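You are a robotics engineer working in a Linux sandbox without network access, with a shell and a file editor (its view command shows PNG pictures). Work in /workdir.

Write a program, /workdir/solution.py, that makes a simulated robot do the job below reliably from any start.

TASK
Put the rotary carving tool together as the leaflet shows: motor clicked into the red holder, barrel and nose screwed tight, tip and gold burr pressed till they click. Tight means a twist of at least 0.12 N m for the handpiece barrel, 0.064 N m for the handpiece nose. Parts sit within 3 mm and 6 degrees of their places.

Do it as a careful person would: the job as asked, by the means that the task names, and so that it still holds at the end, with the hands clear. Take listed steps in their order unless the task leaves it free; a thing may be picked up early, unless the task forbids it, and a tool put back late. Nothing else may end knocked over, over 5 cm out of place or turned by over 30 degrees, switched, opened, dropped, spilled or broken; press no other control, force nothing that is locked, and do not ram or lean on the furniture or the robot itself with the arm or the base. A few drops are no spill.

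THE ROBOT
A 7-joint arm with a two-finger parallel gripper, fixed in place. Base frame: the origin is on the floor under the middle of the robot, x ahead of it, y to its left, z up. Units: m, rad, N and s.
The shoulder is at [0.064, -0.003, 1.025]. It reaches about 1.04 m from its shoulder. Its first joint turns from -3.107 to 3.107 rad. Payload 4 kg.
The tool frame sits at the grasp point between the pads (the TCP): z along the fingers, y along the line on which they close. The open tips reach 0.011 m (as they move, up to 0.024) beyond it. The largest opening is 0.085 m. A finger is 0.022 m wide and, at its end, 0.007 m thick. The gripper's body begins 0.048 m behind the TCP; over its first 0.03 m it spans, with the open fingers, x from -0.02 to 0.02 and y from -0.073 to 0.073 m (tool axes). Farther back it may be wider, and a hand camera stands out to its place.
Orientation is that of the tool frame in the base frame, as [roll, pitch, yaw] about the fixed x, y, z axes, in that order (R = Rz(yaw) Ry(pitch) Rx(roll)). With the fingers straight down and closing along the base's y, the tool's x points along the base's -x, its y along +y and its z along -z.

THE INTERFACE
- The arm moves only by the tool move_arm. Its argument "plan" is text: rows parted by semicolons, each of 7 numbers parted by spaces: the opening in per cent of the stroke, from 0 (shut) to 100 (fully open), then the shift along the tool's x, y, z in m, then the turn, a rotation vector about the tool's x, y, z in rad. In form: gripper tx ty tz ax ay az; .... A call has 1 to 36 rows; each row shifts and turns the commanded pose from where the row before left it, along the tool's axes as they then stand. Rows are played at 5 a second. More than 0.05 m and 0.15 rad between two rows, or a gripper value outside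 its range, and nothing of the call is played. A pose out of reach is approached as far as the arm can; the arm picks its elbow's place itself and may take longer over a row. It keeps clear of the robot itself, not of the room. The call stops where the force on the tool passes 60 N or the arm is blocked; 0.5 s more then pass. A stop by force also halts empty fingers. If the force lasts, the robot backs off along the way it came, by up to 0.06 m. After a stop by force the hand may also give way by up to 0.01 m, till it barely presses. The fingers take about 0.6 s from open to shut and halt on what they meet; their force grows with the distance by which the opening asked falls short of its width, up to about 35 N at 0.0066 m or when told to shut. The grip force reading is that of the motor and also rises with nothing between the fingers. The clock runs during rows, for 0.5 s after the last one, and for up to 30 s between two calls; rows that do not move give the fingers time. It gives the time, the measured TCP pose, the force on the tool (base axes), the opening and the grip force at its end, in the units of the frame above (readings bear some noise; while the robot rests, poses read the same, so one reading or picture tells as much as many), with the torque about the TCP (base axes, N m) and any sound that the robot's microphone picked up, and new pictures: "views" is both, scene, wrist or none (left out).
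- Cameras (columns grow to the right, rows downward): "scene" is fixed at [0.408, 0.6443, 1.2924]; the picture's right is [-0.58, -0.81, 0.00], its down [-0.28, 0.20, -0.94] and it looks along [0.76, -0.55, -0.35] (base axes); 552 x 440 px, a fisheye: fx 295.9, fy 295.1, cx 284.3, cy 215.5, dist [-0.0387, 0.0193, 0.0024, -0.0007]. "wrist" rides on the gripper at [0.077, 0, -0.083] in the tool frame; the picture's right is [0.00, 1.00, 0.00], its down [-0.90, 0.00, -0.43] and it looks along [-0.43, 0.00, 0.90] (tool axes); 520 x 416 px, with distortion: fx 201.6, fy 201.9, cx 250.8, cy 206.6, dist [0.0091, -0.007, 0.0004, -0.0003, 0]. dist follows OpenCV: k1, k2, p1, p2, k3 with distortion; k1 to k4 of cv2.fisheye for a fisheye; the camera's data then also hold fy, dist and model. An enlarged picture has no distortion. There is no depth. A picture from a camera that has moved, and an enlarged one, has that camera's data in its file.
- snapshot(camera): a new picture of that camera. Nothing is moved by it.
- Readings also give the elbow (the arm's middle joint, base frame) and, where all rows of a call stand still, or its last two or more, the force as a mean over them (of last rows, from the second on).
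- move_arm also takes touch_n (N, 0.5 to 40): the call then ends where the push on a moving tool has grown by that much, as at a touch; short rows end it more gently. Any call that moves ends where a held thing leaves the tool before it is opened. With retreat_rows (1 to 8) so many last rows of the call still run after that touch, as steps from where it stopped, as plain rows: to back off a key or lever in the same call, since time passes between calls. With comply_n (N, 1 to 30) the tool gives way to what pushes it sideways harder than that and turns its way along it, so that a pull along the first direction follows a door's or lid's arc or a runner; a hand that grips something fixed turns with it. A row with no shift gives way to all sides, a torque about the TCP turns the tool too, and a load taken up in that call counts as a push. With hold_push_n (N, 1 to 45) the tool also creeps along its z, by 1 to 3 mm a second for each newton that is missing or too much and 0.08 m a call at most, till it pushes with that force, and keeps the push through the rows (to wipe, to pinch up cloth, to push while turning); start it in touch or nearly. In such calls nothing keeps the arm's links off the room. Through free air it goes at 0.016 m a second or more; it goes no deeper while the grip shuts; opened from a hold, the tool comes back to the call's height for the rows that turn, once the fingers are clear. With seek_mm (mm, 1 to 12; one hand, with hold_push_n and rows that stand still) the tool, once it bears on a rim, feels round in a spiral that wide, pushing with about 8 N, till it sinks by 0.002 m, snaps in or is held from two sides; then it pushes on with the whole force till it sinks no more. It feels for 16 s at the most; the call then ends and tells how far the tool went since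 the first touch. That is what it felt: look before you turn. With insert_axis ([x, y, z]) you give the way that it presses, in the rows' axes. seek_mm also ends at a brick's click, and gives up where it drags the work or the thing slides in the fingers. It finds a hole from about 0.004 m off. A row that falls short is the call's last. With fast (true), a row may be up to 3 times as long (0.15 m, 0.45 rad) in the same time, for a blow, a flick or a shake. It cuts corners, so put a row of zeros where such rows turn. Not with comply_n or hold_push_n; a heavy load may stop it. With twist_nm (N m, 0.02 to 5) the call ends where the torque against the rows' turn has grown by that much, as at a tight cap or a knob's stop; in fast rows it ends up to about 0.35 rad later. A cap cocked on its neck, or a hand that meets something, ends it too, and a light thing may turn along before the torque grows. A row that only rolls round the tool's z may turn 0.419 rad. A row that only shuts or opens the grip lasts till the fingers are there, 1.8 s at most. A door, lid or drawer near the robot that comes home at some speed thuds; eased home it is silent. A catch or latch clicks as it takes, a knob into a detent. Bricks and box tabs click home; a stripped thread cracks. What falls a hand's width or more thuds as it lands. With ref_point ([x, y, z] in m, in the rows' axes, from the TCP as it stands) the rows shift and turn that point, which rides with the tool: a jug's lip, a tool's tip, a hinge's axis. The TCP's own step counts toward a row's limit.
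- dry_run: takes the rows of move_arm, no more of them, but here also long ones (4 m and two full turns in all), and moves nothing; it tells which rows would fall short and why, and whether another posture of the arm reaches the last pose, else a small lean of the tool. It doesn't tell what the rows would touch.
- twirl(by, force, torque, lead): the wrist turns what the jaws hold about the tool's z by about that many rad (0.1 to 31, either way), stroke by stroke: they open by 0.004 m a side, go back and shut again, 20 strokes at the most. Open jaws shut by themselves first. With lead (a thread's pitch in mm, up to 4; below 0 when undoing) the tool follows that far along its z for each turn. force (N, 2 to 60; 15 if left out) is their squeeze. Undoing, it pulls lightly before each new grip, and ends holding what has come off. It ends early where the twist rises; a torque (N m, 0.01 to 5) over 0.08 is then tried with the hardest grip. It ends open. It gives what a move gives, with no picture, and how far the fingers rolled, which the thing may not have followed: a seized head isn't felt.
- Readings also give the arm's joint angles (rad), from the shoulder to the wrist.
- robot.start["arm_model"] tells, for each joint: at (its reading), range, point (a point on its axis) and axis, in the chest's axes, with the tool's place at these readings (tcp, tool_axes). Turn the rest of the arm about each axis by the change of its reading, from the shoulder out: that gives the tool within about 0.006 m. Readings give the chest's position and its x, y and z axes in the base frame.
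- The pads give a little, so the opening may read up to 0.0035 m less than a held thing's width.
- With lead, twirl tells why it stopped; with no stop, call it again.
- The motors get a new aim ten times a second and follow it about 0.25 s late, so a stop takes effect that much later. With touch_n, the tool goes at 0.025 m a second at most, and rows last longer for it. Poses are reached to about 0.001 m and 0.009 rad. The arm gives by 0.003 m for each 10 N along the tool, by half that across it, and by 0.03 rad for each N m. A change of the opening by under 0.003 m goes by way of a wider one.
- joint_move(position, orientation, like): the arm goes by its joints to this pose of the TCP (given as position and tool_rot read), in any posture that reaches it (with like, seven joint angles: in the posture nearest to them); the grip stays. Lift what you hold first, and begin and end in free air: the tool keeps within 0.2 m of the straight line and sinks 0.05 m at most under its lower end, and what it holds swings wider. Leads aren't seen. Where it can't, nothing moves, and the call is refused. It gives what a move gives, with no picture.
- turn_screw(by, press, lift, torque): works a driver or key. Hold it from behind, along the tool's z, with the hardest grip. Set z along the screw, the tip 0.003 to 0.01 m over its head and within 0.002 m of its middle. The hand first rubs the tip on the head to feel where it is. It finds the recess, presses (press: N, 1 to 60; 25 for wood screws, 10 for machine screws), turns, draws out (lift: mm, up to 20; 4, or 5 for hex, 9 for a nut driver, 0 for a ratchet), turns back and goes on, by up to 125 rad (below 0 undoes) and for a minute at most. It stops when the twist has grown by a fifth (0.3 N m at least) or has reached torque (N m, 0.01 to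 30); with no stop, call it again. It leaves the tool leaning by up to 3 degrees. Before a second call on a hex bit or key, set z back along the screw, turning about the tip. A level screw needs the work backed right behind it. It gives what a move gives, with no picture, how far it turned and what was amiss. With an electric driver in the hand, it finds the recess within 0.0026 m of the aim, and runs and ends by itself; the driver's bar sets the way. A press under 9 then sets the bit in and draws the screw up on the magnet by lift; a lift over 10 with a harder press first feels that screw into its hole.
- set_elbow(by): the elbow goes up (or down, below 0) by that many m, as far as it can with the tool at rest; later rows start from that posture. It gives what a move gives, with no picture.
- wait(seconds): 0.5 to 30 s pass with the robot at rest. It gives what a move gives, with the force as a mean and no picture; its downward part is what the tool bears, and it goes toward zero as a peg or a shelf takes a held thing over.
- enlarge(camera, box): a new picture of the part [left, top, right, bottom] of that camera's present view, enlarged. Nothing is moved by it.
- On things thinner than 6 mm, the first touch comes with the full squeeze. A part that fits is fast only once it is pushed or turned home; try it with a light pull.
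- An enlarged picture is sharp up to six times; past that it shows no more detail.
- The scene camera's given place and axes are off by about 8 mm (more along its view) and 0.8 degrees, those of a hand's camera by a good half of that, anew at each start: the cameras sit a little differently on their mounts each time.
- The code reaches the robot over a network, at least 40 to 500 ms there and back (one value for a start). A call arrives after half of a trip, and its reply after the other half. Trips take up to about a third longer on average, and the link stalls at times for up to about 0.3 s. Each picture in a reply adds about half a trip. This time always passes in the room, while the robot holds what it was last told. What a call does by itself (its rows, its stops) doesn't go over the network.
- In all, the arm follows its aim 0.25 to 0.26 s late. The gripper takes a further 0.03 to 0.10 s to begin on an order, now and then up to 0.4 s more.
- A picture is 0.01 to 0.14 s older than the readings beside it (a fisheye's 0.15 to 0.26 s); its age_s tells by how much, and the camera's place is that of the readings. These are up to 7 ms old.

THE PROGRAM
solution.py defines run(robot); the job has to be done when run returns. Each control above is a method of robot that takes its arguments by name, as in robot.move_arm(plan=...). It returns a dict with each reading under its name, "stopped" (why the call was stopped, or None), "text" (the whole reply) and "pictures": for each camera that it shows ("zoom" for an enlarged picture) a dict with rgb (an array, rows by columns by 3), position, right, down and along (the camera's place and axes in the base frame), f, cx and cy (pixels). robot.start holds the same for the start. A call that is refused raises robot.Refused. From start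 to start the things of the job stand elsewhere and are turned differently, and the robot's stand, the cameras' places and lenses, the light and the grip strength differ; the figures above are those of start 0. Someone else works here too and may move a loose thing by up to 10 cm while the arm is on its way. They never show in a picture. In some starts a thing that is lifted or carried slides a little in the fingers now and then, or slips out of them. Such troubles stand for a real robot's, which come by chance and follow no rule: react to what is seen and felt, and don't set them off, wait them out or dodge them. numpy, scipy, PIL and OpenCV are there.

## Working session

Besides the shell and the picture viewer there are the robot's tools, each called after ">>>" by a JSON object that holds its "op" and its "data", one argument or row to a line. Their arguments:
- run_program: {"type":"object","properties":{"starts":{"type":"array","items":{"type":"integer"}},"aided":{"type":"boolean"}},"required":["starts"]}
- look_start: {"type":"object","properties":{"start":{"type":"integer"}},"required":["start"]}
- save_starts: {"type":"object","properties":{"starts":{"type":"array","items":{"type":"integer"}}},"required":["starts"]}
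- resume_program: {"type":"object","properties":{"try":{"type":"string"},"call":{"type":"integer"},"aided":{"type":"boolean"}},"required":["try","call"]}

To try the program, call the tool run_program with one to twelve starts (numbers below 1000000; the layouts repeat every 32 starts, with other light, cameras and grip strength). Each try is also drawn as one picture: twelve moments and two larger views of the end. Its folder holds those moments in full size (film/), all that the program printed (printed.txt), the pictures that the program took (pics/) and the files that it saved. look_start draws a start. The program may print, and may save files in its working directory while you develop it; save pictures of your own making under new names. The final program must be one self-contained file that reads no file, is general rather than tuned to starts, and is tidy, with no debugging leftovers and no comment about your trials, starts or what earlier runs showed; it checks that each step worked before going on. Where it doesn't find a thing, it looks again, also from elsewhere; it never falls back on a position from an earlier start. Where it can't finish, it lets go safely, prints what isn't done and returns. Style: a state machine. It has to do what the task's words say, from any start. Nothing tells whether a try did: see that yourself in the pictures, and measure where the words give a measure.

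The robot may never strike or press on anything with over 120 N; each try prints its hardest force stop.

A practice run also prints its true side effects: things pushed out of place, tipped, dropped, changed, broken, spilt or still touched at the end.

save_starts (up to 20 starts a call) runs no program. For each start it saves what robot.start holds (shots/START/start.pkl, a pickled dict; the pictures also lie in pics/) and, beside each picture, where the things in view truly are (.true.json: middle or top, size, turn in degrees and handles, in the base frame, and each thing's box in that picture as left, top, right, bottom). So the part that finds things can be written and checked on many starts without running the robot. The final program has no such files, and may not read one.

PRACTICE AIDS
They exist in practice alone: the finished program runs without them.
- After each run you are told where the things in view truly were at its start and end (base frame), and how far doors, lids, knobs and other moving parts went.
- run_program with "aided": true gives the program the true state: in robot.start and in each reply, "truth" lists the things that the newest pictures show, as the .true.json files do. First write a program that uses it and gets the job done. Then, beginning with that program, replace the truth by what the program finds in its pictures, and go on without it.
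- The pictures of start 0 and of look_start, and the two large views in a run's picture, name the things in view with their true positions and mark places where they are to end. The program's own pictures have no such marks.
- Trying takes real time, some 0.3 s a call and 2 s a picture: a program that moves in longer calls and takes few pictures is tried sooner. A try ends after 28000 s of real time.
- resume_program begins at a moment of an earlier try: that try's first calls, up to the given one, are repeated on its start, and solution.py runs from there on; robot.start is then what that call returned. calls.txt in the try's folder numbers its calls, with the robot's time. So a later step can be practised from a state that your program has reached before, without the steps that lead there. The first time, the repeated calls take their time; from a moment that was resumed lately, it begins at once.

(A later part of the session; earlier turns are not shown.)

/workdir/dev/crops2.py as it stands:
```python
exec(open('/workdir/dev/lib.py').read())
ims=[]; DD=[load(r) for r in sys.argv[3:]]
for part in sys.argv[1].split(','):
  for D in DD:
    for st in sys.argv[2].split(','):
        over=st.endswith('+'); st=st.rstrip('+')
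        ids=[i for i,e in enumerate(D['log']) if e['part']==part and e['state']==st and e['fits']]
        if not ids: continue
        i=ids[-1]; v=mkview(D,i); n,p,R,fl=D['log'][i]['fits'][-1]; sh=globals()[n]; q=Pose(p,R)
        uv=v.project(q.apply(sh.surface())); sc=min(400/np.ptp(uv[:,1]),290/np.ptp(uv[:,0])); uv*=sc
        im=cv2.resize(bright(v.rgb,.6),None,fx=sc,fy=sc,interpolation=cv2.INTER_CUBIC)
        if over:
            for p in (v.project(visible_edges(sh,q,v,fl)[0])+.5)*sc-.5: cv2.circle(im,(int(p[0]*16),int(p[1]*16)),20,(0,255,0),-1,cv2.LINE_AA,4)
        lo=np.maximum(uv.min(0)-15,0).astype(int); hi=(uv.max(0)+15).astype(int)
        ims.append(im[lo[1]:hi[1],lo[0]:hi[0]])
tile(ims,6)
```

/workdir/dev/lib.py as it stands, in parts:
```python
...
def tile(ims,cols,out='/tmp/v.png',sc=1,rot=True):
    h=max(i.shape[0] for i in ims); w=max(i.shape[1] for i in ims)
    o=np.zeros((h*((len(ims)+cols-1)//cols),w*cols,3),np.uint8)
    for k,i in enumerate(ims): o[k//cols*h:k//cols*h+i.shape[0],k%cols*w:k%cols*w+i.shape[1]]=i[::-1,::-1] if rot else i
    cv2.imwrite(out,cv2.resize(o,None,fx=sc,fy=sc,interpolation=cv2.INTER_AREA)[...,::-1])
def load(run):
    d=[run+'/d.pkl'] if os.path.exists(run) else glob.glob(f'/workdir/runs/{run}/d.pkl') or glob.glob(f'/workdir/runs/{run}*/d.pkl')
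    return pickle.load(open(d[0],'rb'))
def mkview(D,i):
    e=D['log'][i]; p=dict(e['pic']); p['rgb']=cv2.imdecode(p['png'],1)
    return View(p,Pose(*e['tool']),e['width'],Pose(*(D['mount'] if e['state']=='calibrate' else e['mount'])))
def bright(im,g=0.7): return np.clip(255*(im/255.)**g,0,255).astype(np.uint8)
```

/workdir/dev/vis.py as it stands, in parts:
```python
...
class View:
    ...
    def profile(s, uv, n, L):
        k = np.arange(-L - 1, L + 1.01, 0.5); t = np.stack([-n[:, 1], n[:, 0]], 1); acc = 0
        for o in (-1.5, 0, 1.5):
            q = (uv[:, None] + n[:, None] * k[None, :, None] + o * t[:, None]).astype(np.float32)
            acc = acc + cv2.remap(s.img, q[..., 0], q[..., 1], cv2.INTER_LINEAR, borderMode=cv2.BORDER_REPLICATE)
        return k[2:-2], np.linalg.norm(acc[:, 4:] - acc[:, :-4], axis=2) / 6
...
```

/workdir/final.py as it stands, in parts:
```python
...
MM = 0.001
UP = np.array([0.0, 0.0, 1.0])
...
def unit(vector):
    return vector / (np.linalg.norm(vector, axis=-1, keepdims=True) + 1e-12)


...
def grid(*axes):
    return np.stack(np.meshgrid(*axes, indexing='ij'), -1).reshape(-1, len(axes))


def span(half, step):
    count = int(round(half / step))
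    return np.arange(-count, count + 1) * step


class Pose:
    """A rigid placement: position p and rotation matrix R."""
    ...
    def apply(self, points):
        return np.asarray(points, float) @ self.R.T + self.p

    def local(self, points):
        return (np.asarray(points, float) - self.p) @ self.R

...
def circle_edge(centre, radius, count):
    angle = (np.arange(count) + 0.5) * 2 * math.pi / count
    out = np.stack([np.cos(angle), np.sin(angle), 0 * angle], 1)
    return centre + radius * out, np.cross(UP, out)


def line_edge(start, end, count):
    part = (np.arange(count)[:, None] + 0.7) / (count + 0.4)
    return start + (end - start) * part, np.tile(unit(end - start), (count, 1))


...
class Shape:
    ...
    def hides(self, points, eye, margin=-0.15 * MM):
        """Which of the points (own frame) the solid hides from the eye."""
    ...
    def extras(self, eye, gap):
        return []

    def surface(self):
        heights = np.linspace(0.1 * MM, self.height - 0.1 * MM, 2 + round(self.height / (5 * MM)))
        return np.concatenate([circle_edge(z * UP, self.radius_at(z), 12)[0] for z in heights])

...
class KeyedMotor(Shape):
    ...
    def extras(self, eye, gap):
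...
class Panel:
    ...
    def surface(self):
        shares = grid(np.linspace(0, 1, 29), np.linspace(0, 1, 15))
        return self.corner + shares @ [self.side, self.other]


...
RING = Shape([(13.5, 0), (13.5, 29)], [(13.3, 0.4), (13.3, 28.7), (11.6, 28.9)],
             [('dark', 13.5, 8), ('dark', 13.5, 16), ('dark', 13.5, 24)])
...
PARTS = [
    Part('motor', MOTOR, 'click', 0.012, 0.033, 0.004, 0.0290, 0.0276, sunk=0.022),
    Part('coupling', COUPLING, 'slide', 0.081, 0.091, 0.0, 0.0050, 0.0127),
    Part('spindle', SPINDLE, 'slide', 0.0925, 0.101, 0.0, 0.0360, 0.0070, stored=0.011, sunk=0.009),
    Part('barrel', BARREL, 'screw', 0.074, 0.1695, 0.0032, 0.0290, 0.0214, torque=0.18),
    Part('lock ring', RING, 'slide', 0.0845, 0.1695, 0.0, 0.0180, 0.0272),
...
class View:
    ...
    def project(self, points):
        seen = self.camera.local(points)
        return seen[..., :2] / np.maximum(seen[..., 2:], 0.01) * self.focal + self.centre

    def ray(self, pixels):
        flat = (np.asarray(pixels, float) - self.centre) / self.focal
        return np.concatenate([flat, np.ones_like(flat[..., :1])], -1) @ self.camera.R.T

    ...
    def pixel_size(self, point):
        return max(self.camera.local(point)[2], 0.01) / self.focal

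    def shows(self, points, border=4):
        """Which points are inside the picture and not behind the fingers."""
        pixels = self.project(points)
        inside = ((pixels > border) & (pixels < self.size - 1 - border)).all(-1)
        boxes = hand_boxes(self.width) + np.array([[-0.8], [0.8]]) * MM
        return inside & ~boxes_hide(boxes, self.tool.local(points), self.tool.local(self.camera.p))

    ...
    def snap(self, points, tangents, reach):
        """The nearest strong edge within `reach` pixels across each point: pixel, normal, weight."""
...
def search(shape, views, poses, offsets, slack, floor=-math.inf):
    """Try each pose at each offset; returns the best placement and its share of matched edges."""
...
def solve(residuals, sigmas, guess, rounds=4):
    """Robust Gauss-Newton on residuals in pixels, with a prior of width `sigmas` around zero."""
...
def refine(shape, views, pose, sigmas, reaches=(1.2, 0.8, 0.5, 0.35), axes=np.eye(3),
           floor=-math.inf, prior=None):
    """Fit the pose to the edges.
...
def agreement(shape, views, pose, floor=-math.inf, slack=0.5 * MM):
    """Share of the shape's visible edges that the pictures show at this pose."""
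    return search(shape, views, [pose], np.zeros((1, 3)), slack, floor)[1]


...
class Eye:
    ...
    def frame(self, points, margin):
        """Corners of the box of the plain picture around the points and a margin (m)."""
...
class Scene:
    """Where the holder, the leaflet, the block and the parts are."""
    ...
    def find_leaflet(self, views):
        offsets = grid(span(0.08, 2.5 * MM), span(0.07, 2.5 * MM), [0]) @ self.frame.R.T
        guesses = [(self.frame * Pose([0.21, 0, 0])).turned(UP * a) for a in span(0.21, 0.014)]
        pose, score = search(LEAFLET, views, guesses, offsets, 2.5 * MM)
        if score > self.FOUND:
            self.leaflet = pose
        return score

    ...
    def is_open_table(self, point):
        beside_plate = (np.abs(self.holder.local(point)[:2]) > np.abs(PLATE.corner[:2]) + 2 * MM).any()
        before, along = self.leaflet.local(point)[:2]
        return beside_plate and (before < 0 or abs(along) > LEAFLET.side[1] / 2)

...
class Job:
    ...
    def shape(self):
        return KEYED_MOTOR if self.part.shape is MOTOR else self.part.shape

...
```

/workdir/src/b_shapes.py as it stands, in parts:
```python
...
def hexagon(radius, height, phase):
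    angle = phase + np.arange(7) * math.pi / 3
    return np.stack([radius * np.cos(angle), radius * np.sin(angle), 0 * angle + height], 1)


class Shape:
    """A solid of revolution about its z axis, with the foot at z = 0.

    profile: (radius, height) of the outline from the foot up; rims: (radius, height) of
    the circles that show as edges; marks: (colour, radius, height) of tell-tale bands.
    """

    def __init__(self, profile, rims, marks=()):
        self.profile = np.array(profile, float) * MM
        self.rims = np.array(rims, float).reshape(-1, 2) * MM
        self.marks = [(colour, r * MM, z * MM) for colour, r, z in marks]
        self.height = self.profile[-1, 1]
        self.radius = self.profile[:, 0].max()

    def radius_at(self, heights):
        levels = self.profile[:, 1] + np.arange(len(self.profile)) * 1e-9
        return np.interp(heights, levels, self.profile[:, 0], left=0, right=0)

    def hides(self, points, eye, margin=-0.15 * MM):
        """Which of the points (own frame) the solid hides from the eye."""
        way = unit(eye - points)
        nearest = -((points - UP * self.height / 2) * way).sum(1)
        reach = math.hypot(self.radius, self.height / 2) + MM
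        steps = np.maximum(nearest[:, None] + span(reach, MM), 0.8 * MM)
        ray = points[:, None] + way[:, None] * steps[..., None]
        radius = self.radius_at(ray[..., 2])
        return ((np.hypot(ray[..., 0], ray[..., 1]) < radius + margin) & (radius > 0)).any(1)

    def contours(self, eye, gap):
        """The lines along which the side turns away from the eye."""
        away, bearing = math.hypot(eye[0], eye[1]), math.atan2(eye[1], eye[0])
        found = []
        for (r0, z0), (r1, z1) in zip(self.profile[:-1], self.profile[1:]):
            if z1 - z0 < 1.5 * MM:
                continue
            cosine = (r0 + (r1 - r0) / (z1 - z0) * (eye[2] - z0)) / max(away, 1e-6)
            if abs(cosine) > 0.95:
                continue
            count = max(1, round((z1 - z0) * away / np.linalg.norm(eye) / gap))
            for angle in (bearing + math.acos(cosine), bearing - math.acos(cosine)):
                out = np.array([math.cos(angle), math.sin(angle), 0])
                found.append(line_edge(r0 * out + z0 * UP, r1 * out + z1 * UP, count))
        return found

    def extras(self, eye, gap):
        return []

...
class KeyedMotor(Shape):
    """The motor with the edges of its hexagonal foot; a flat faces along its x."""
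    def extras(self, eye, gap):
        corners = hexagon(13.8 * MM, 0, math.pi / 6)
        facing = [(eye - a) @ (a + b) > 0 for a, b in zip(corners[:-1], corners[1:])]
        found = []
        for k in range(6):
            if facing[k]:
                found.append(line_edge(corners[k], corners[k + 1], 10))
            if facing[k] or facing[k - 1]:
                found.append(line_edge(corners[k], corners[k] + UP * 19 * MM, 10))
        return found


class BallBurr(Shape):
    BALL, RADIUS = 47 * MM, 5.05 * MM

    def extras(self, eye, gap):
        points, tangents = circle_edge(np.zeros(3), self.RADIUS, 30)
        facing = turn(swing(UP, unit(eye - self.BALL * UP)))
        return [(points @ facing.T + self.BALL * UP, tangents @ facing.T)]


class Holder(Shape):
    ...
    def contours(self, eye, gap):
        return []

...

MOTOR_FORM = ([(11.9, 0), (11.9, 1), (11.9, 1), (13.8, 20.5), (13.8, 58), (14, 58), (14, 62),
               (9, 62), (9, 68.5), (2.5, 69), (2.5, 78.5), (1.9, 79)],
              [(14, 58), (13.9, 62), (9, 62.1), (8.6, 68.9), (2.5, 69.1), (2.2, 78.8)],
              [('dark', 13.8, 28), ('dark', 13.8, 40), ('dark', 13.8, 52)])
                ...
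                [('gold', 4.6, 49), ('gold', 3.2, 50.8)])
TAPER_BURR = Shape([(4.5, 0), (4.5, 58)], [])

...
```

View /tmp/v.png

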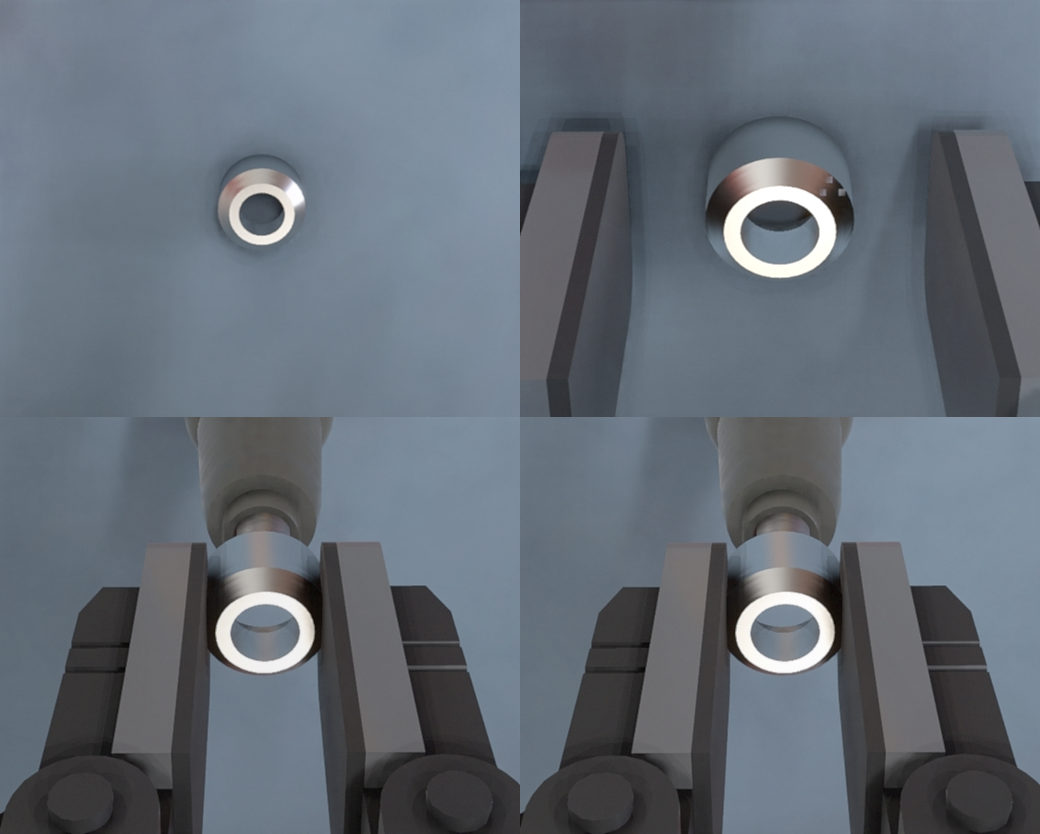

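```bash
cd /workdir && cat > dev/tune.py <<'EOF'
exec(open('/workdir/dev/lib.py').read())
# per-edge residual statistics, with poses refitted
runs=sys.argv[2:]; DD=[load(r) for r in runs]
def labelled(shape,eye):
    gap=0.6*MM; out=[]
    away,bearing=math.hypot(eye[0],eye[1]),math.atan2(eye[1],eye[0])
    for k,((r0,z0),(r1,z1)) in enumerate(zip(shape.profile[:-1],shape.profile[1:])):
        if z1-z0<1.5*MM: continue
        c=(r0+(r1-r0)/(z1-z0)*(eye[2]-z0))/away
        if abs(c)>.95: continue
        for a in (bearing+math.acos(c),bearing-math.acos(c)):
            o=np.array([math.cos(a),math.sin(a),0]); out.append((('side',k),*line_edge(r0*o+z0*UP,r1*o+z1*UP,max(2,round((z1-z0)*.5/gap)))))
    for k,(r,z) in enumerate(shape.rims): out.append((('rim',k),*circle_edge(z*UP,r,max(10,round(6*r/gap)))))
    for k,(p,t) in enumerate(shape.extras(eye,gap)): out.append((('extra',0 if abs(t[0,2])<.5 else 1),p,t))
    return out
for part in PARTS:
    if sys.argv[1]!='all' and part.name.split()[-1] not in sys.argv[1].split(','): continue
    rows=collections.defaultdict(list); sc=collections.defaultdict(list)
    for D in DD:
        table=D['holder'][0][2]
        for i,e in enumerate(D['log']):
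            if e['part']!=part.name or not e['fits'] or e['state'] not in ('approach','grasp'): continue
            n,p,R,fl=e['fits'][-1]; sh=globals()[n]; v=mkview(D,i); q=Pose(p,R); q.p[2]=table+part.stored
            t=0.03 if part.stored else 0
            q=refine(sh,[v],q,[2*MM,2*MM,0,t,t,.05],floor=fl); s=agreement(sh,[v],q,fl)
            if s<.3: continue
            sc[e['state']].append(s)
            eye=q.local(v.camera.p)
            for lab,P,T in labelled(sh,eye):
                k=~sh.hides(P,eye)&v.shows(q.apply(P))&(q.apply(P)[:,2]>fl)
                if not k.any(): continue
                P,T=P[k],T[k]; px=v.pixel_size(q.p)
                found,nrm,w=v.snap(q.apply(P),T@q.R.T,max(1.5,.7*MM/px))
                out=unit(P*[1,1,0]); uv=v.project(q.apply(P))
                Jr=((v.project(q.apply(P+out*MM))-uv)*nrm).sum(1); Jz=((v.project(q.apply(P+UP*MM))-uv)*nrm).sum(1)
                rows[lab].append(np.c_[Jr,Jz,((found-uv)*nrm).sum(1),w]*[px/MM,px/MM,px/MM,1])
    print(part.name,{k:'%.2f %.2f'%(np.mean(x),np.min(x)) for k,x in sc.items()})
    for lab in sorted(rows):
        A=np.concatenate(rows[lab]); x=np.zeros(2)
        for _ in range(8):
            r=A[:,2]-A[:,:2]@x; w=A[:,3]**2/(1+(r/.12)**2)
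            J=A[:,:2]*([1,0] if lab[0]=='side' else [1,1])
            x=np.linalg.solve(J.T@(J*w[:,None])+np.eye(2)*.5,J.T@(w*A[:,2]))
        sh=part.shape; cur=sh.rims[lab[1]]/MM if lab[0]=='rim' else sh.profile[lab[1]:lab[1]+2].ravel()/MM if lab[0]=='side' else ''
        print('   ',lab[0],cur,'n %d'%len(A),'d %.2f %.2f'%tuple(x),'w %.2f'%A[:,3].mean(),'inl %.2f'%np.mean(A[:,3]*(np.abs(r)<.15)))
EOF
python3 dev/tune.py all 019_start0 020_start{1,2,3,4,5,6,14,17}
```

```text
motor {'approach': '0.56 0.41', 'grasp': '0.42 0.37'}
    extra  n 436 d -0.18 0.91 w 0.96 inl 0.44
    extra  n 550 d -0.05 0.00 w 0.94 inl 0.57
    rim [14. 58.] n 1234 d -0.09 0.11 w 0.99 inl 0.69
    rim [13.9 62. ] n 2209 d -0.06 -0.23 w 0.99 inl 0.75
    rim [ 9.  62.1] n 846 d -0.06 -0.14 w 0.98 inl 0.59
    rim [ 8.6 68.9] n 1467 d -0.31 0.07 w 0.98 inl 0.39
    rim [ 2.5 69.1] n 271 d 0.05 0.05 w 1.00 inl 0.79
    rim [ 2.2 78.8] n 396 d -0.03 -0.24 w 0.92 inl 0.25
    side [11.9  1.  13.8 20.5] n 576 d -0.06 0.00 w 0.77 inl 0.14
    side [13.8 20.5 13.8 58. ] n 1082 d -0.13 0.00 w 0.97 inl 0.61
    side [14. 58. 14. 62.] n 108 d -0.09 0.00 w 1.00 inl 0.71
    side [ 9.  62.   9.  68.5] n 180 d 0.01 0.00 w 1.00 inl 0.79
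    side [ 2.5 69.   2.5 78.5] n 288 d 0.00 0.00 w 0.99 inl 0.77
coupling {'approach': '0.67 0.64', 'grasp': '0.61 0.57'}
    rim [6.4 0.3] n 645 d -0.04 0.10 w 1.00 inl 0.93
    rim [ 6.3 19.8] n 1197 d 0.07 -0.20 w 1.00 inl 0.87
    rim [ 3.3 20. ] n 627 d 0.00 0.11 w 0.95 inl 0.75
    side [ 6.45  0.    6.45 20.  ] n 646 d -0.06 0.00 w 0.99 inl 0.91
spindle {'approach': '0.57 0.55', 'grasp': '0.55 0.53'}
    rim [ 6.5 10.3] n 633 d 0.11 0.01 w 1.00 inl 0.60
    rim [ 6.5 13.7] n 684 d 0.02 0.04 w 1.00 inl 0.73
    rim [ 6.5 25. ] n 633 d 0.11 0.45 w 0.98 inl 0.82
    rim [ 6.5 28. ] n 718 d 0.13 0.29 w 0.98 inl 0.82
    rim [ 3.4 76.9] n 612 d -0.21 -0.08 w 0.92 inl 0.46
    rim [ 2.6 77. ] n 468 d -0.14 -0.10 w 1.00 inl 0.45
    side [ 6.5  9.   6.5 15. ] n 144 d -0.02 0.00 w 1.00 inl 0.65
    side [ 5. 15.  5. 24.] n 52 d 0.01 0.00 w 0.99 inl 0.60
    side [ 6.5 24.   6.5 29. ] n 144 d 0.10 0.00 w 0.96 inl 0.90
    side [ 3.5 32.3  3.5 77. ] n 1332 d 0.06 0.00 w 0.97 inl 0.89
barrel {'approach': '0.49 0.45', 'grasp': '0.47 0.43'}
    rim [13.9  0.3] n 1172 d -0.04 0.26 w 0.98 inl 0.70
    rim [13.9  9.2] n 1702 d -0.13 0.13 w 0.99 inl 0.76
    rim [10.7  9.6] n 979 d -0.09 0.60 w 0.92 inl 0.69
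    rim [10.6 40.1] n 1276 d -0.17 -0.24 w 0.92 inl 0.30
    rim [ 8.4 48. ] n 1512 d -0.20 -0.04 w 0.99 inl 0.86
    rim [ 7. 48.] n 1260 d -0.06 -0.04 w 1.00 inl 0.99
    side [14.   0.  14.   9.4] n 288 d -0.22 0.00 w 0.96 inl 0.62
    side [10.7  9.5 10.7 40. ] n 900 d -0.10 0.00 w 0.93 inl 0.85
    side [ 9.  40.5  9.  47.3] n 216 d -0.05 0.00 w 0.99 inl 0.71
lock ring {'approach': '0.36 0.30', 'grasp': '0.39 0.34'}
    rim [13.3  0.4] n 846 d 0.09 0.07 w 0.98 inl 0.39
    rim [13.3 28.7] n 2128 d -0.28 0.09 w 0.88 inl 0.31
    rim [11.6 28.9] n 1856 d -0.13 0.15 w 0.91 inl 0.36
    side [13.5  0.  13.5 29. ] n 768 d 0.05 0.00 w 1.00 inl 0.71
nose {'approach': '0.56 0.52', 'grasp': '0.56 0.54'}
    rim [12.8  0.3] n 997 d -0.01 -0.21 w 0.97 inl 0.83
    rim [ 7.6 46. ] n 1077 d -0.04 0.02 w 0.91 inl 0.78
    rim [ 5. 50.] n 800 d -0.02 -0.01 w 0.96 inl 0.70
    rim [ 3.9 50. ] n 624 d 0.01 0.03 w 0.99 inl 0.98
    side [12.85  0.   12.85  8.5 ] n 224 d -0.09 0.00 w 0.94 inl 0.74
    side [12.85  8.5  10.4  15.5 ] n 76 d -0.03 0.00 w 0.99 inl 0.81
    side [10.4  15.5   7.65 46.  ] n 800 d 0.05 0.00 w 0.99 inl 0.44
    side [ 5.05 46.    5.05 50.  ] n 96 d -0.11 0.00 w 0.96 inl 0.37
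tip {'approach': '0.56 0.54', 'grasp': '0.61 0.51'}
    rim [7.55 0.2 ] n 674 d 0.06 -0.05 w 0.99 inl 0.64
    rim [7.6 8. ] n 1285 d -0.01 -0.02 w 0.94 inl 0.88
    rim [ 5.6 10. ] n 952 d 0.00 0.03 w 0.98 inl 0.97
    rim [ 4. 10.] n 680 d -0.07 0.06 w 1.00 inl 0.99
    side [7.6 0.  7.6 8. ] n 238 d -0.07 0.00 w 1.00 inl 0.77
    side [ 7.6  8.   5.6 10. ] n 4 d -0.03 0.00 w 1.00 inl 1.00
gold burr {'approach': '0.47 0.39', 'grasp': '0.49 0.44'}
    extra  n 360 d -0.09 0.01 w 1.00 inl 0.64
    extra  n 120 d -0.07 -0.03 w 1.00 inl 0.57
    side [ 1.45  0.    1.45 42.2 ] n 550 d 0.01 0.00 w 0.94 inl 0.79
```

```bash
cd /workdir && python3 dev/crops2.py "motor,coupling,spindle" "grasp,grasp+,align" 020_start1 020_start5
```

```text
(no output)
```

View /tmp/v.png

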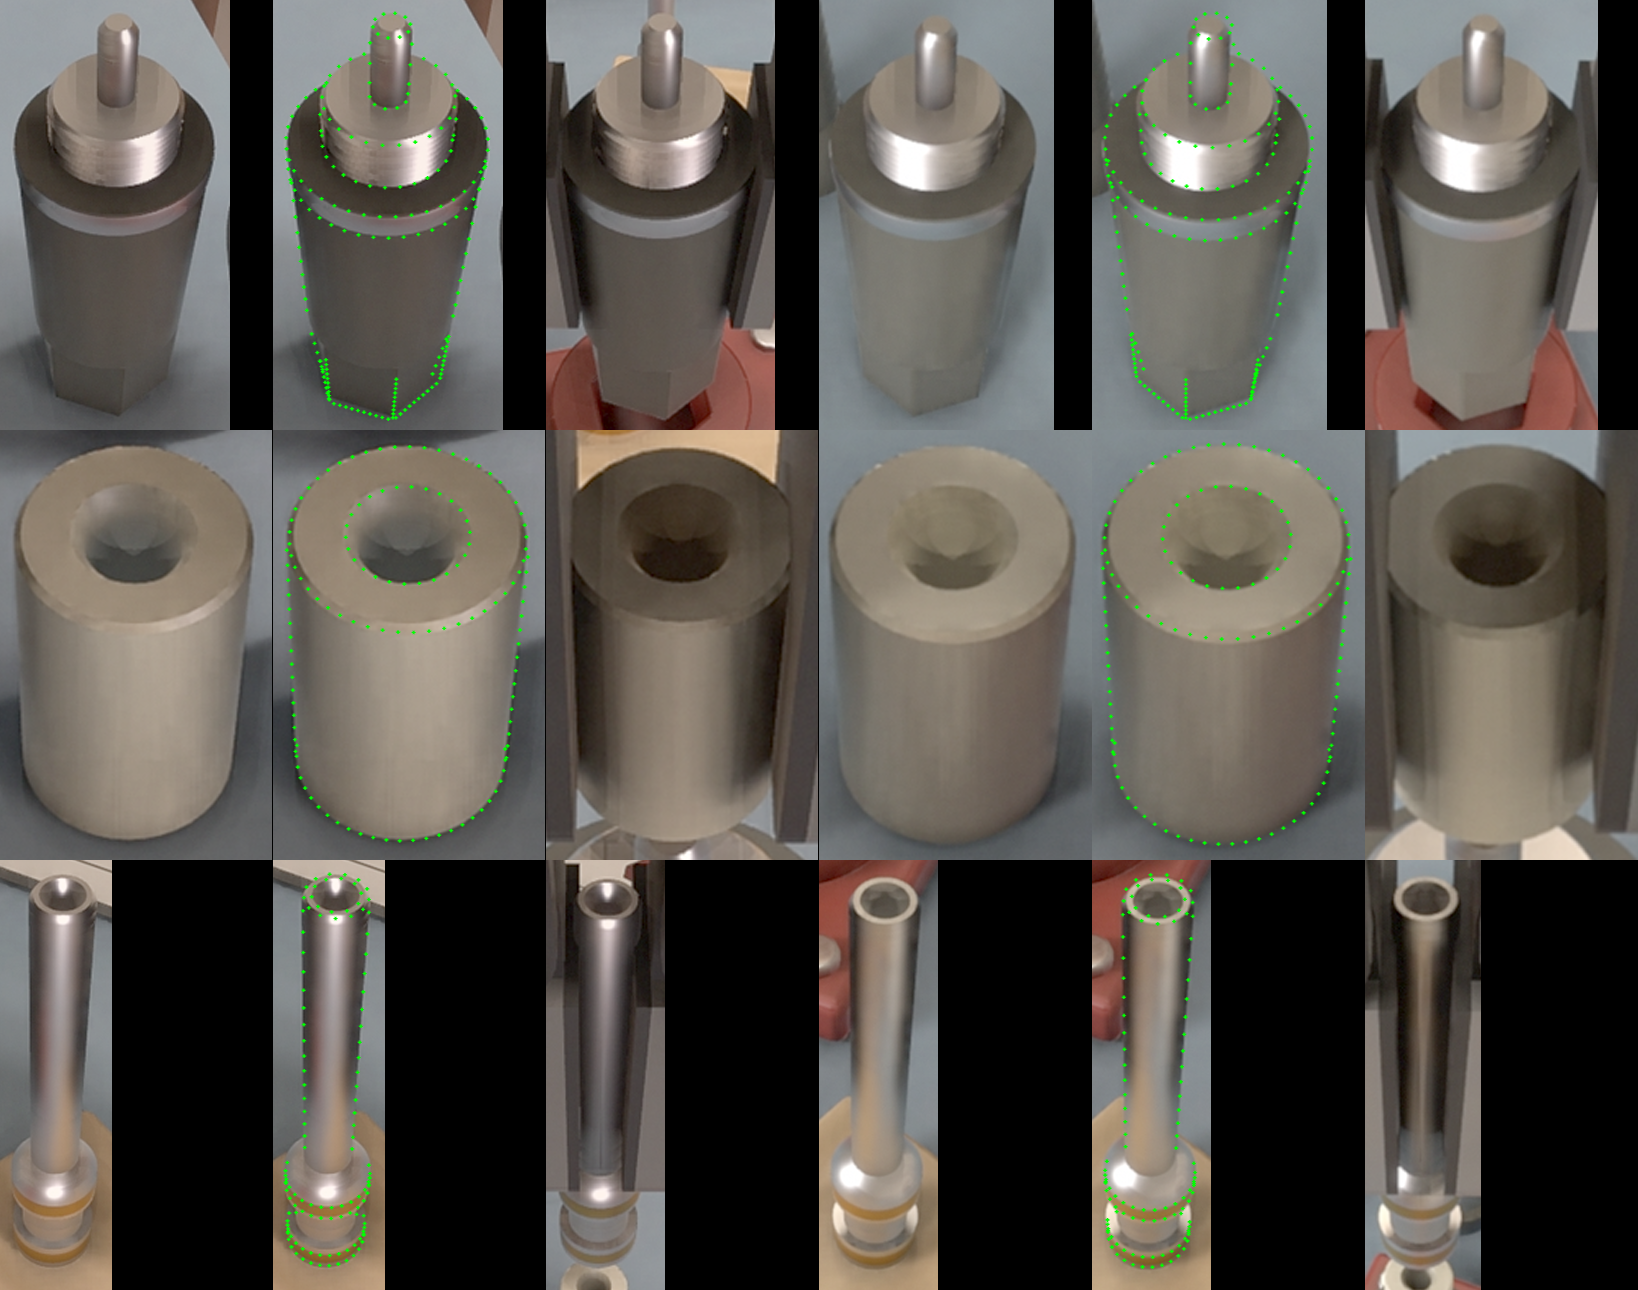

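```bash
cd /workdir && cat > dev/t11.py <<'EOF'
exec(open('/workdir/dev/lib.py').read())
ims=[]
def crop(v,q,sh,over=False):
    uv=v.project(q.apply(sh.surface())); sc=min(300/np.ptp(uv[:,1]),240/np.ptp(uv[:,0])); lo=np.maximum(uv.min(0)-15/sc,0).astype(int); hi=(uv.max(0)+15/sc).astype(int)
    im=cv2.resize(bright(v.rgb[lo[1]:hi[1],lo[0]:hi[0]],.6),None,fx=sc,fy=sc,interpolation=cv2.INTER_CUBIC)
    return im
for r in ['020_start17','020_start1','020_start5']:
    D=load(r); ids=[i for i,e in enumerate(D['log']) if e['state']=='survey'][:2]
    t=D['log'][ids[-1]]['truth']['ribbed lock ring']; q=Pose([*t['centre'][:2],D['holder'][0][2]])
    for i in ids: ims.append(crop(mkview(D,i),q,RING))
for r in ['020_start1','020_start5','020_start3']:
  D=load(r)
  for st in ('approach','grasp','align','verify'):
    i=[i for i,e in enumerate(D['log']) if e['part']=='lock ring' and e['state']==st and e['fits']][-1]
    n,p,R,fl=D['log'][i]['fits'][-1]; ims.append(crop(mkview(D,i),Pose(p,R),RING))
tile(ims,6)
EOF
python3 dev/t11.py
```

```text
(no output)
```

View /tmp/v.png

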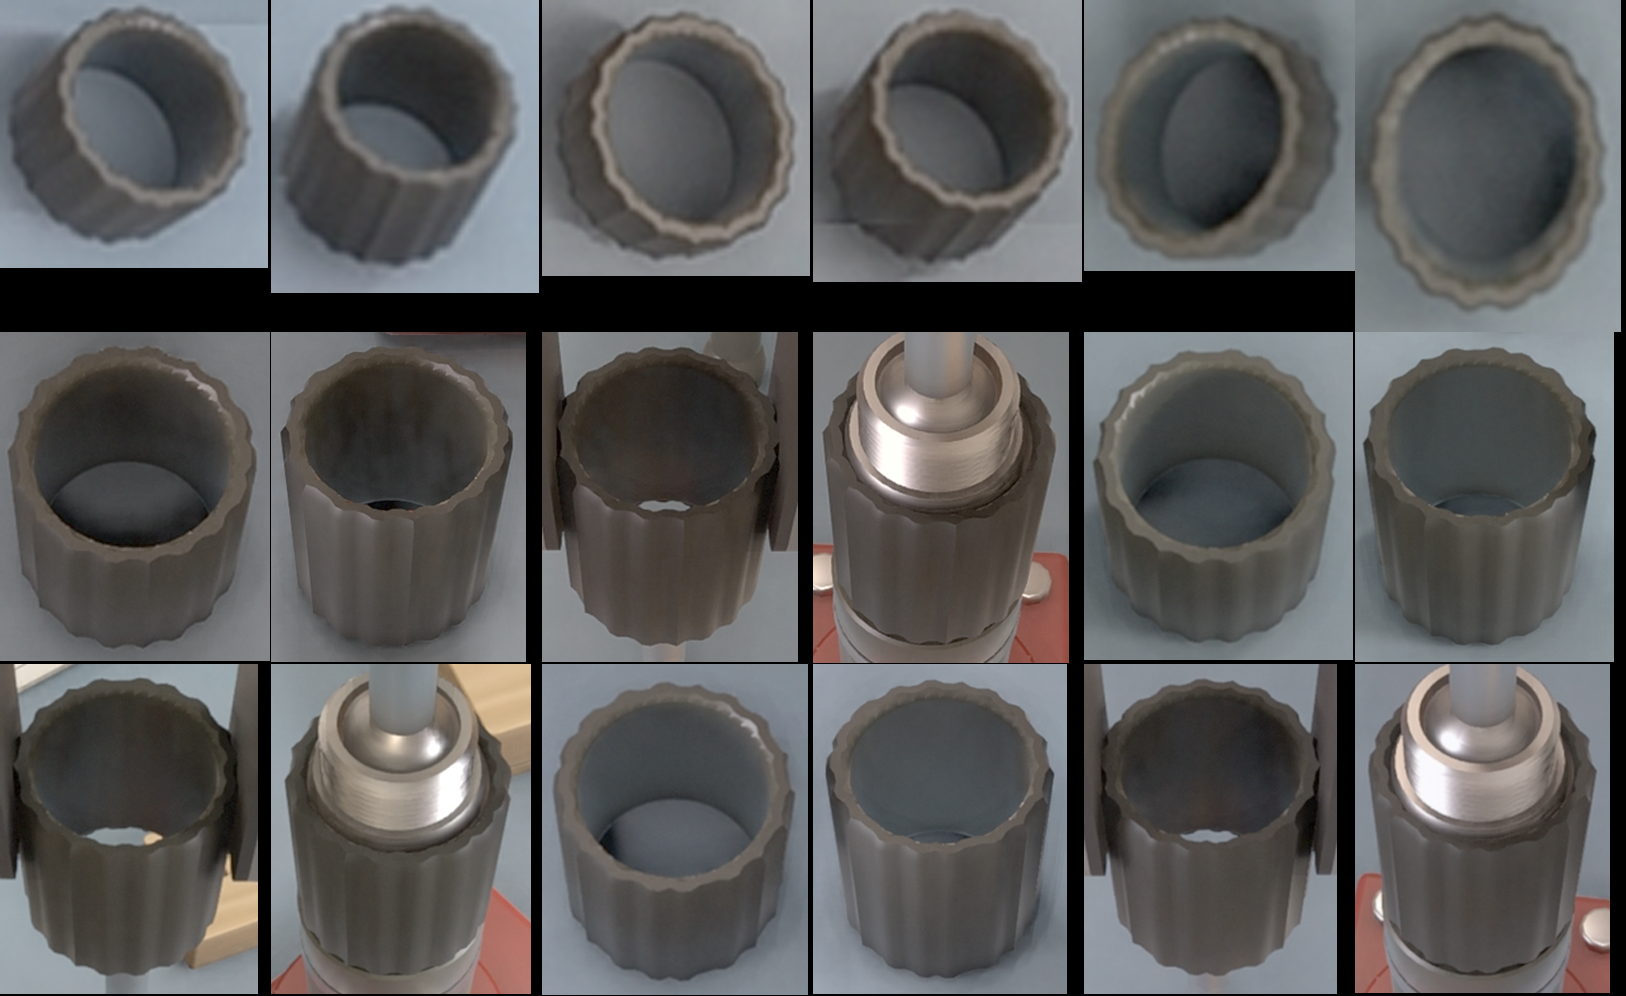

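```bash
cd /workdir && python3 - <<'EOF'
import re
s=open('src/b_shapes.py').read()
s=s.replace('''    the circles that show as edges; marks: (colour, radius, height) of tell-tale bands.
    """

    def __init__(self, profile, rims, marks=()):''','''    the circles that show as edges; marks: (colour, radius, height) of tell-tale bands;
    bore: radius of a hole that can be seen through.
    """

    def __init__(self, profile, rims, marks=(), bore=-1.0):
        self.bore = bore * MM''')
s=s.replace('''        radius = self.radius_at(ray[..., 2])
        return ((np.hypot(ray[..., 0], ray[..., 1]) < radius + margin) & (radius > 0)).any(1)''','''        radius, out = self.radius_at(ray[..., 2]), np.hypot(ray[..., 0], ray[..., 1])
        return ((out < radius + margin) & (out > self.bore - margin) & (radius > 0)).any(1)''')
s=s.replace('''    def extras(self, eye, gap):
        corners = hexagon(13.8 * MM, 0, math.pi / 6)''','''    def contours(self, eye, gap):
        return [(points, tangents) for points, tangents in super().contours(eye, gap)
                if points[0, 2] > 20 * MM]

    def extras(self, eye, gap):
        corners = hexagon(13.65 * MM, 0.9 * MM, math.pi / 6)''')
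s=s.replace("corners[k] + UP * 19 * MM","corners[k] + UP * 18 * MM")
a=s.index('MOTOR_FORM = ('); b=s.index('TAPER_BURR =')
s=s[:a]+'''MOTOR_FORM = ([(11.8, 0), (11.8, 0.9), (12.6, 20), (13.7, 20), (13.7, 58), (13.9, 58), (13.9, 62),
               (9, 62), (9, 68.2), (8.2, 69), (2.5, 69), (2.5, 78), (1.6, 79)],
              [(13.9, 58.1), (13.85, 61.8), (8.95, 62), (8.25, 69), (2.5, 69.1), (1.65, 79)],
              [('dark', 13.7, 28), ('dark', 13.7, 40), ('dark', 13.7, 52)])
MOTOR = Shape(*MOTOR_FORM)
KEYED_MOTOR = KeyedMotor(*MOTOR_FORM)
COUPLING = Shape([(6.4, 0), (6.4, 19.6), (6, 20)], [(6.35, 0.4), (6.37, 19.6), (3.3, 20)],
                 [('cream', 4.8, 20), ('cream', 6.4, 15)])
SPINDLE = Shape([(2.5, 0), (2.5, 9), (6.5, 9), (6.5, 15), (5, 15), (5, 24), (6.6, 24),
                 (6.6, 29), (3.55, 32.3), (3.55, 76.5), (3.2, 77)],
                [(6.6, 10.3), (6.55, 13.7), (6.6, 25.4), (6.6, 28.3), (3.2, 76.9), (2.45, 77)],
                [('gold', 6.5, 12), ('gold', 6.5, 26.8)])
BARREL = Shape([(13.8, 0), (13.8, 9.4), (10.6, 10), (10.6, 39.7), (8.95, 40.5), (8.95, 47.3), (8.2, 48)],
               [(13.8, 0.5), (13.75, 9.3), (10.6, 10.2), (10.5, 39.8), (8.2, 48), (6.95, 48)],
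               [('dark', 13.8, 5), ('light', 10.6, 22), ('light', 10.6, 32)])
RING = Shape([(13.5, 0), (13.5, 28), (12.9, 29)], [(13.35, 0.5), (13.0, 28.8), (11.4, 29), (11.1, 0.4)],
             [('dark', 13.5, 8), ('dark', 13.5, 16), ('dark', 13.5, 24)], bore=11.1)
NOSE = Shape([(12.8, 0), (12.8, 8.5), (10.4, 15.5), (7.65, 46), (5, 46), (5, 50)],
             [(12.8, 0.1), (7.55, 46), (5, 46.1), (5, 50), (3.9, 50)],
             [('dark', 12.8, 5), ('dark', 9.9, 22), ('dark', 8.4, 38)])
TIP = Shape([(7.55, 0), (7.55, 8), (5.6, 10)], [(7.6, 0.15), (7.6, 8), (5.6, 10), (3.95, 10)])
BURR = BallBurr([(1.45, 0), (1.45, 42.2), (3.2, 43.2), (4.4, 44.6), (4.9, 46), (5, 47),
                 (4.9, 48), (4.4, 49.4), (3.2, 50.8), (0.1, 52)], [],
                [('gold', 4.6, 49), ('gold', 3.2, 50.8)])
'''+s[b:]
s=s.replace("47 * MM, 5.05 * MM","47 * MM, 4.97 * MM")
open('src/b_shapes.py','w').write(s)
EOF
cat > dev/t12.py <<'EOF'
exec(open('/workdir/dev/lib.py').read())
D=load('020_start17'); ids=[i for i,e in enumerate(D['log']) if e['state']=='survey']
views=[mkview(D,i) for i in ids[:2]]
sc=Scene(Pose(*D['holder']),np.array([.064,0,1.025])); print(sc.find_leaflet(views))
q=Pose([.7,.083,sc.table]); print(sc.is_open_table(q.p), sc.frame.local(q.p))
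cells = sc.frame.apply(grid(span(sc.DEPTH, 0.048), span(sc.WIDTH, 0.048), [0]))
offsets = grid(span(24 * MM, 2.4 * MM), span(24 * MM, 2.4 * MM), [0])
rough = [search(RING, views, [Pose(cell)], offsets, 1.7 * MM) for cell in cells]
for p,s in sorted(rough,key=lambda x:-x[1])[:8]: print(p.p,s)
print(search(RING,views,[q],grid(span(3*MM,.6*MM),span(3*MM,.6*MM),[0]),1.7*MM)[1],sc.frame.yaw)
EOF
python3 dev/t12.py; python3 dev/tune.py motor,ring,nose 019_start0 020_start{1,2,3,4,5,6,14,17}
```

```text
0.525408334289955
True [ 0.024 -0.116  0.   ]
[0.586 0.061 0.74 ] 0.5290019163611339
[0.586 0.059 0.74 ] 0.5177525534558652
[0.351 0.056 0.74 ] 0.4672064208984375
[0.509 0.216 0.74 ] 0.37758356657274134
[0.601 0.148 0.74 ] 0.3527488819067029
[0.686 0.088 0.74 ] 0.3420764890491453
[ 0.681 -0.012  0.74 ] 0.3364757818017302
[ 0.681 -0.011  0.74 ] 0.33269478934151786
0.7145697637037798 0.784523731278733
motor {'approach': '0.61 0.53', 'grasp': '0.61 0.49'}
    extra  n 488 d 0.15 0.80 w 0.95 inl 0.55
    extra  n 554 d 0.05 -0.00 w 0.94 inl 0.58
    rim [13.9 58.1] n 1229 d 0.02 0.01 w 0.98 inl 0.76
    rim [13.85 61.8 ] n 2181 d -0.01 -0.07 w 0.99 inl 0.78
    rim [ 8.95 62.  ] n 828 d -0.03 -0.09 w 0.98 inl 0.64
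    rim [ 8.25 69.  ] n 1408 d -0.04 0.04 w 0.97 inl 0.67
    rim [ 2.5 69.1] n 271 d 0.04 -0.01 w 1.00 inl 0.83
    rim [ 1.65 79.  ] n 288 d -0.08 0.00 w 0.99 inl 0.57
    side [11.8  0.9 12.6 20. ] n 272 d 0.18 0.00 w 0.63 inl 0.19
    side [13.7 20.  13.7 58. ] n 1118 d -0.03 0.00 w 0.97 inl 0.63
    side [13.9 58.  13.9 62. ] n 108 d 0.01 0.00 w 1.00 inl 0.69
    side [ 9.  62.   9.  68.2] n 180 d 0.01 0.00 w 0.99 inl 0.76
    side [ 2.5 69.   2.5 78. ] n 252 d 0.01 0.00 w 0.98 inl 0.81
lock ring {'approach': '0.47 0.43', 'grasp': '0.46 0.43'}
    rim [13.35  0.5 ] n 958 d 0.18 0.34 w 0.99 inl 0.35
    rim [13.  28.8] n 2080 d -0.10 0.12 w 0.99 inl 0.38
    rim [11.4 29. ] n 1824 d -0.03 0.05 w 0.93 inl 0.41
    rim [11.1  0.4] n 523 d -0.13 -0.05 w 0.97 inl 0.68
    side [13.5  0.  13.5 28. ] n 736 d 0.06 0.00 w 1.00 inl 0.70
nose {'approach': '0.54 0.51', 'grasp': '0.55 0.54'}
    rim [12.8  0.1] n 1017 d -0.00 -0.03 w 0.97 inl 0.84
    rim [ 7.55 46.  ] n 1079 d 0.01 0.01 w 0.90 inl 0.78
    rim [ 5.  46.1] n 449 d 0.23 -0.22 w 0.92 inl 0.36
    rim [ 5. 50.] n 800 d -0.02 -0.02 w 0.96 inl 0.69
    rim [ 3.9 50. ] n 624 d 0.01 0.02 w 0.99 inl 0.98
    side [12.8  0.  12.8  8.5] n 224 d -0.04 0.00 w 0.94 inl 0.78
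    side [12.8  8.5 10.4 15.5] n 78 d -0.01 0.00 w 0.99 inl 0.83
    side [10.4  15.5   7.65 46.  ] n 800 d 0.05 0.00 w 0.99 inl 0.43
    side [ 5. 46.  5. 50.] n 96 d -0.06 0.00 w 0.96 inl 0.42
```

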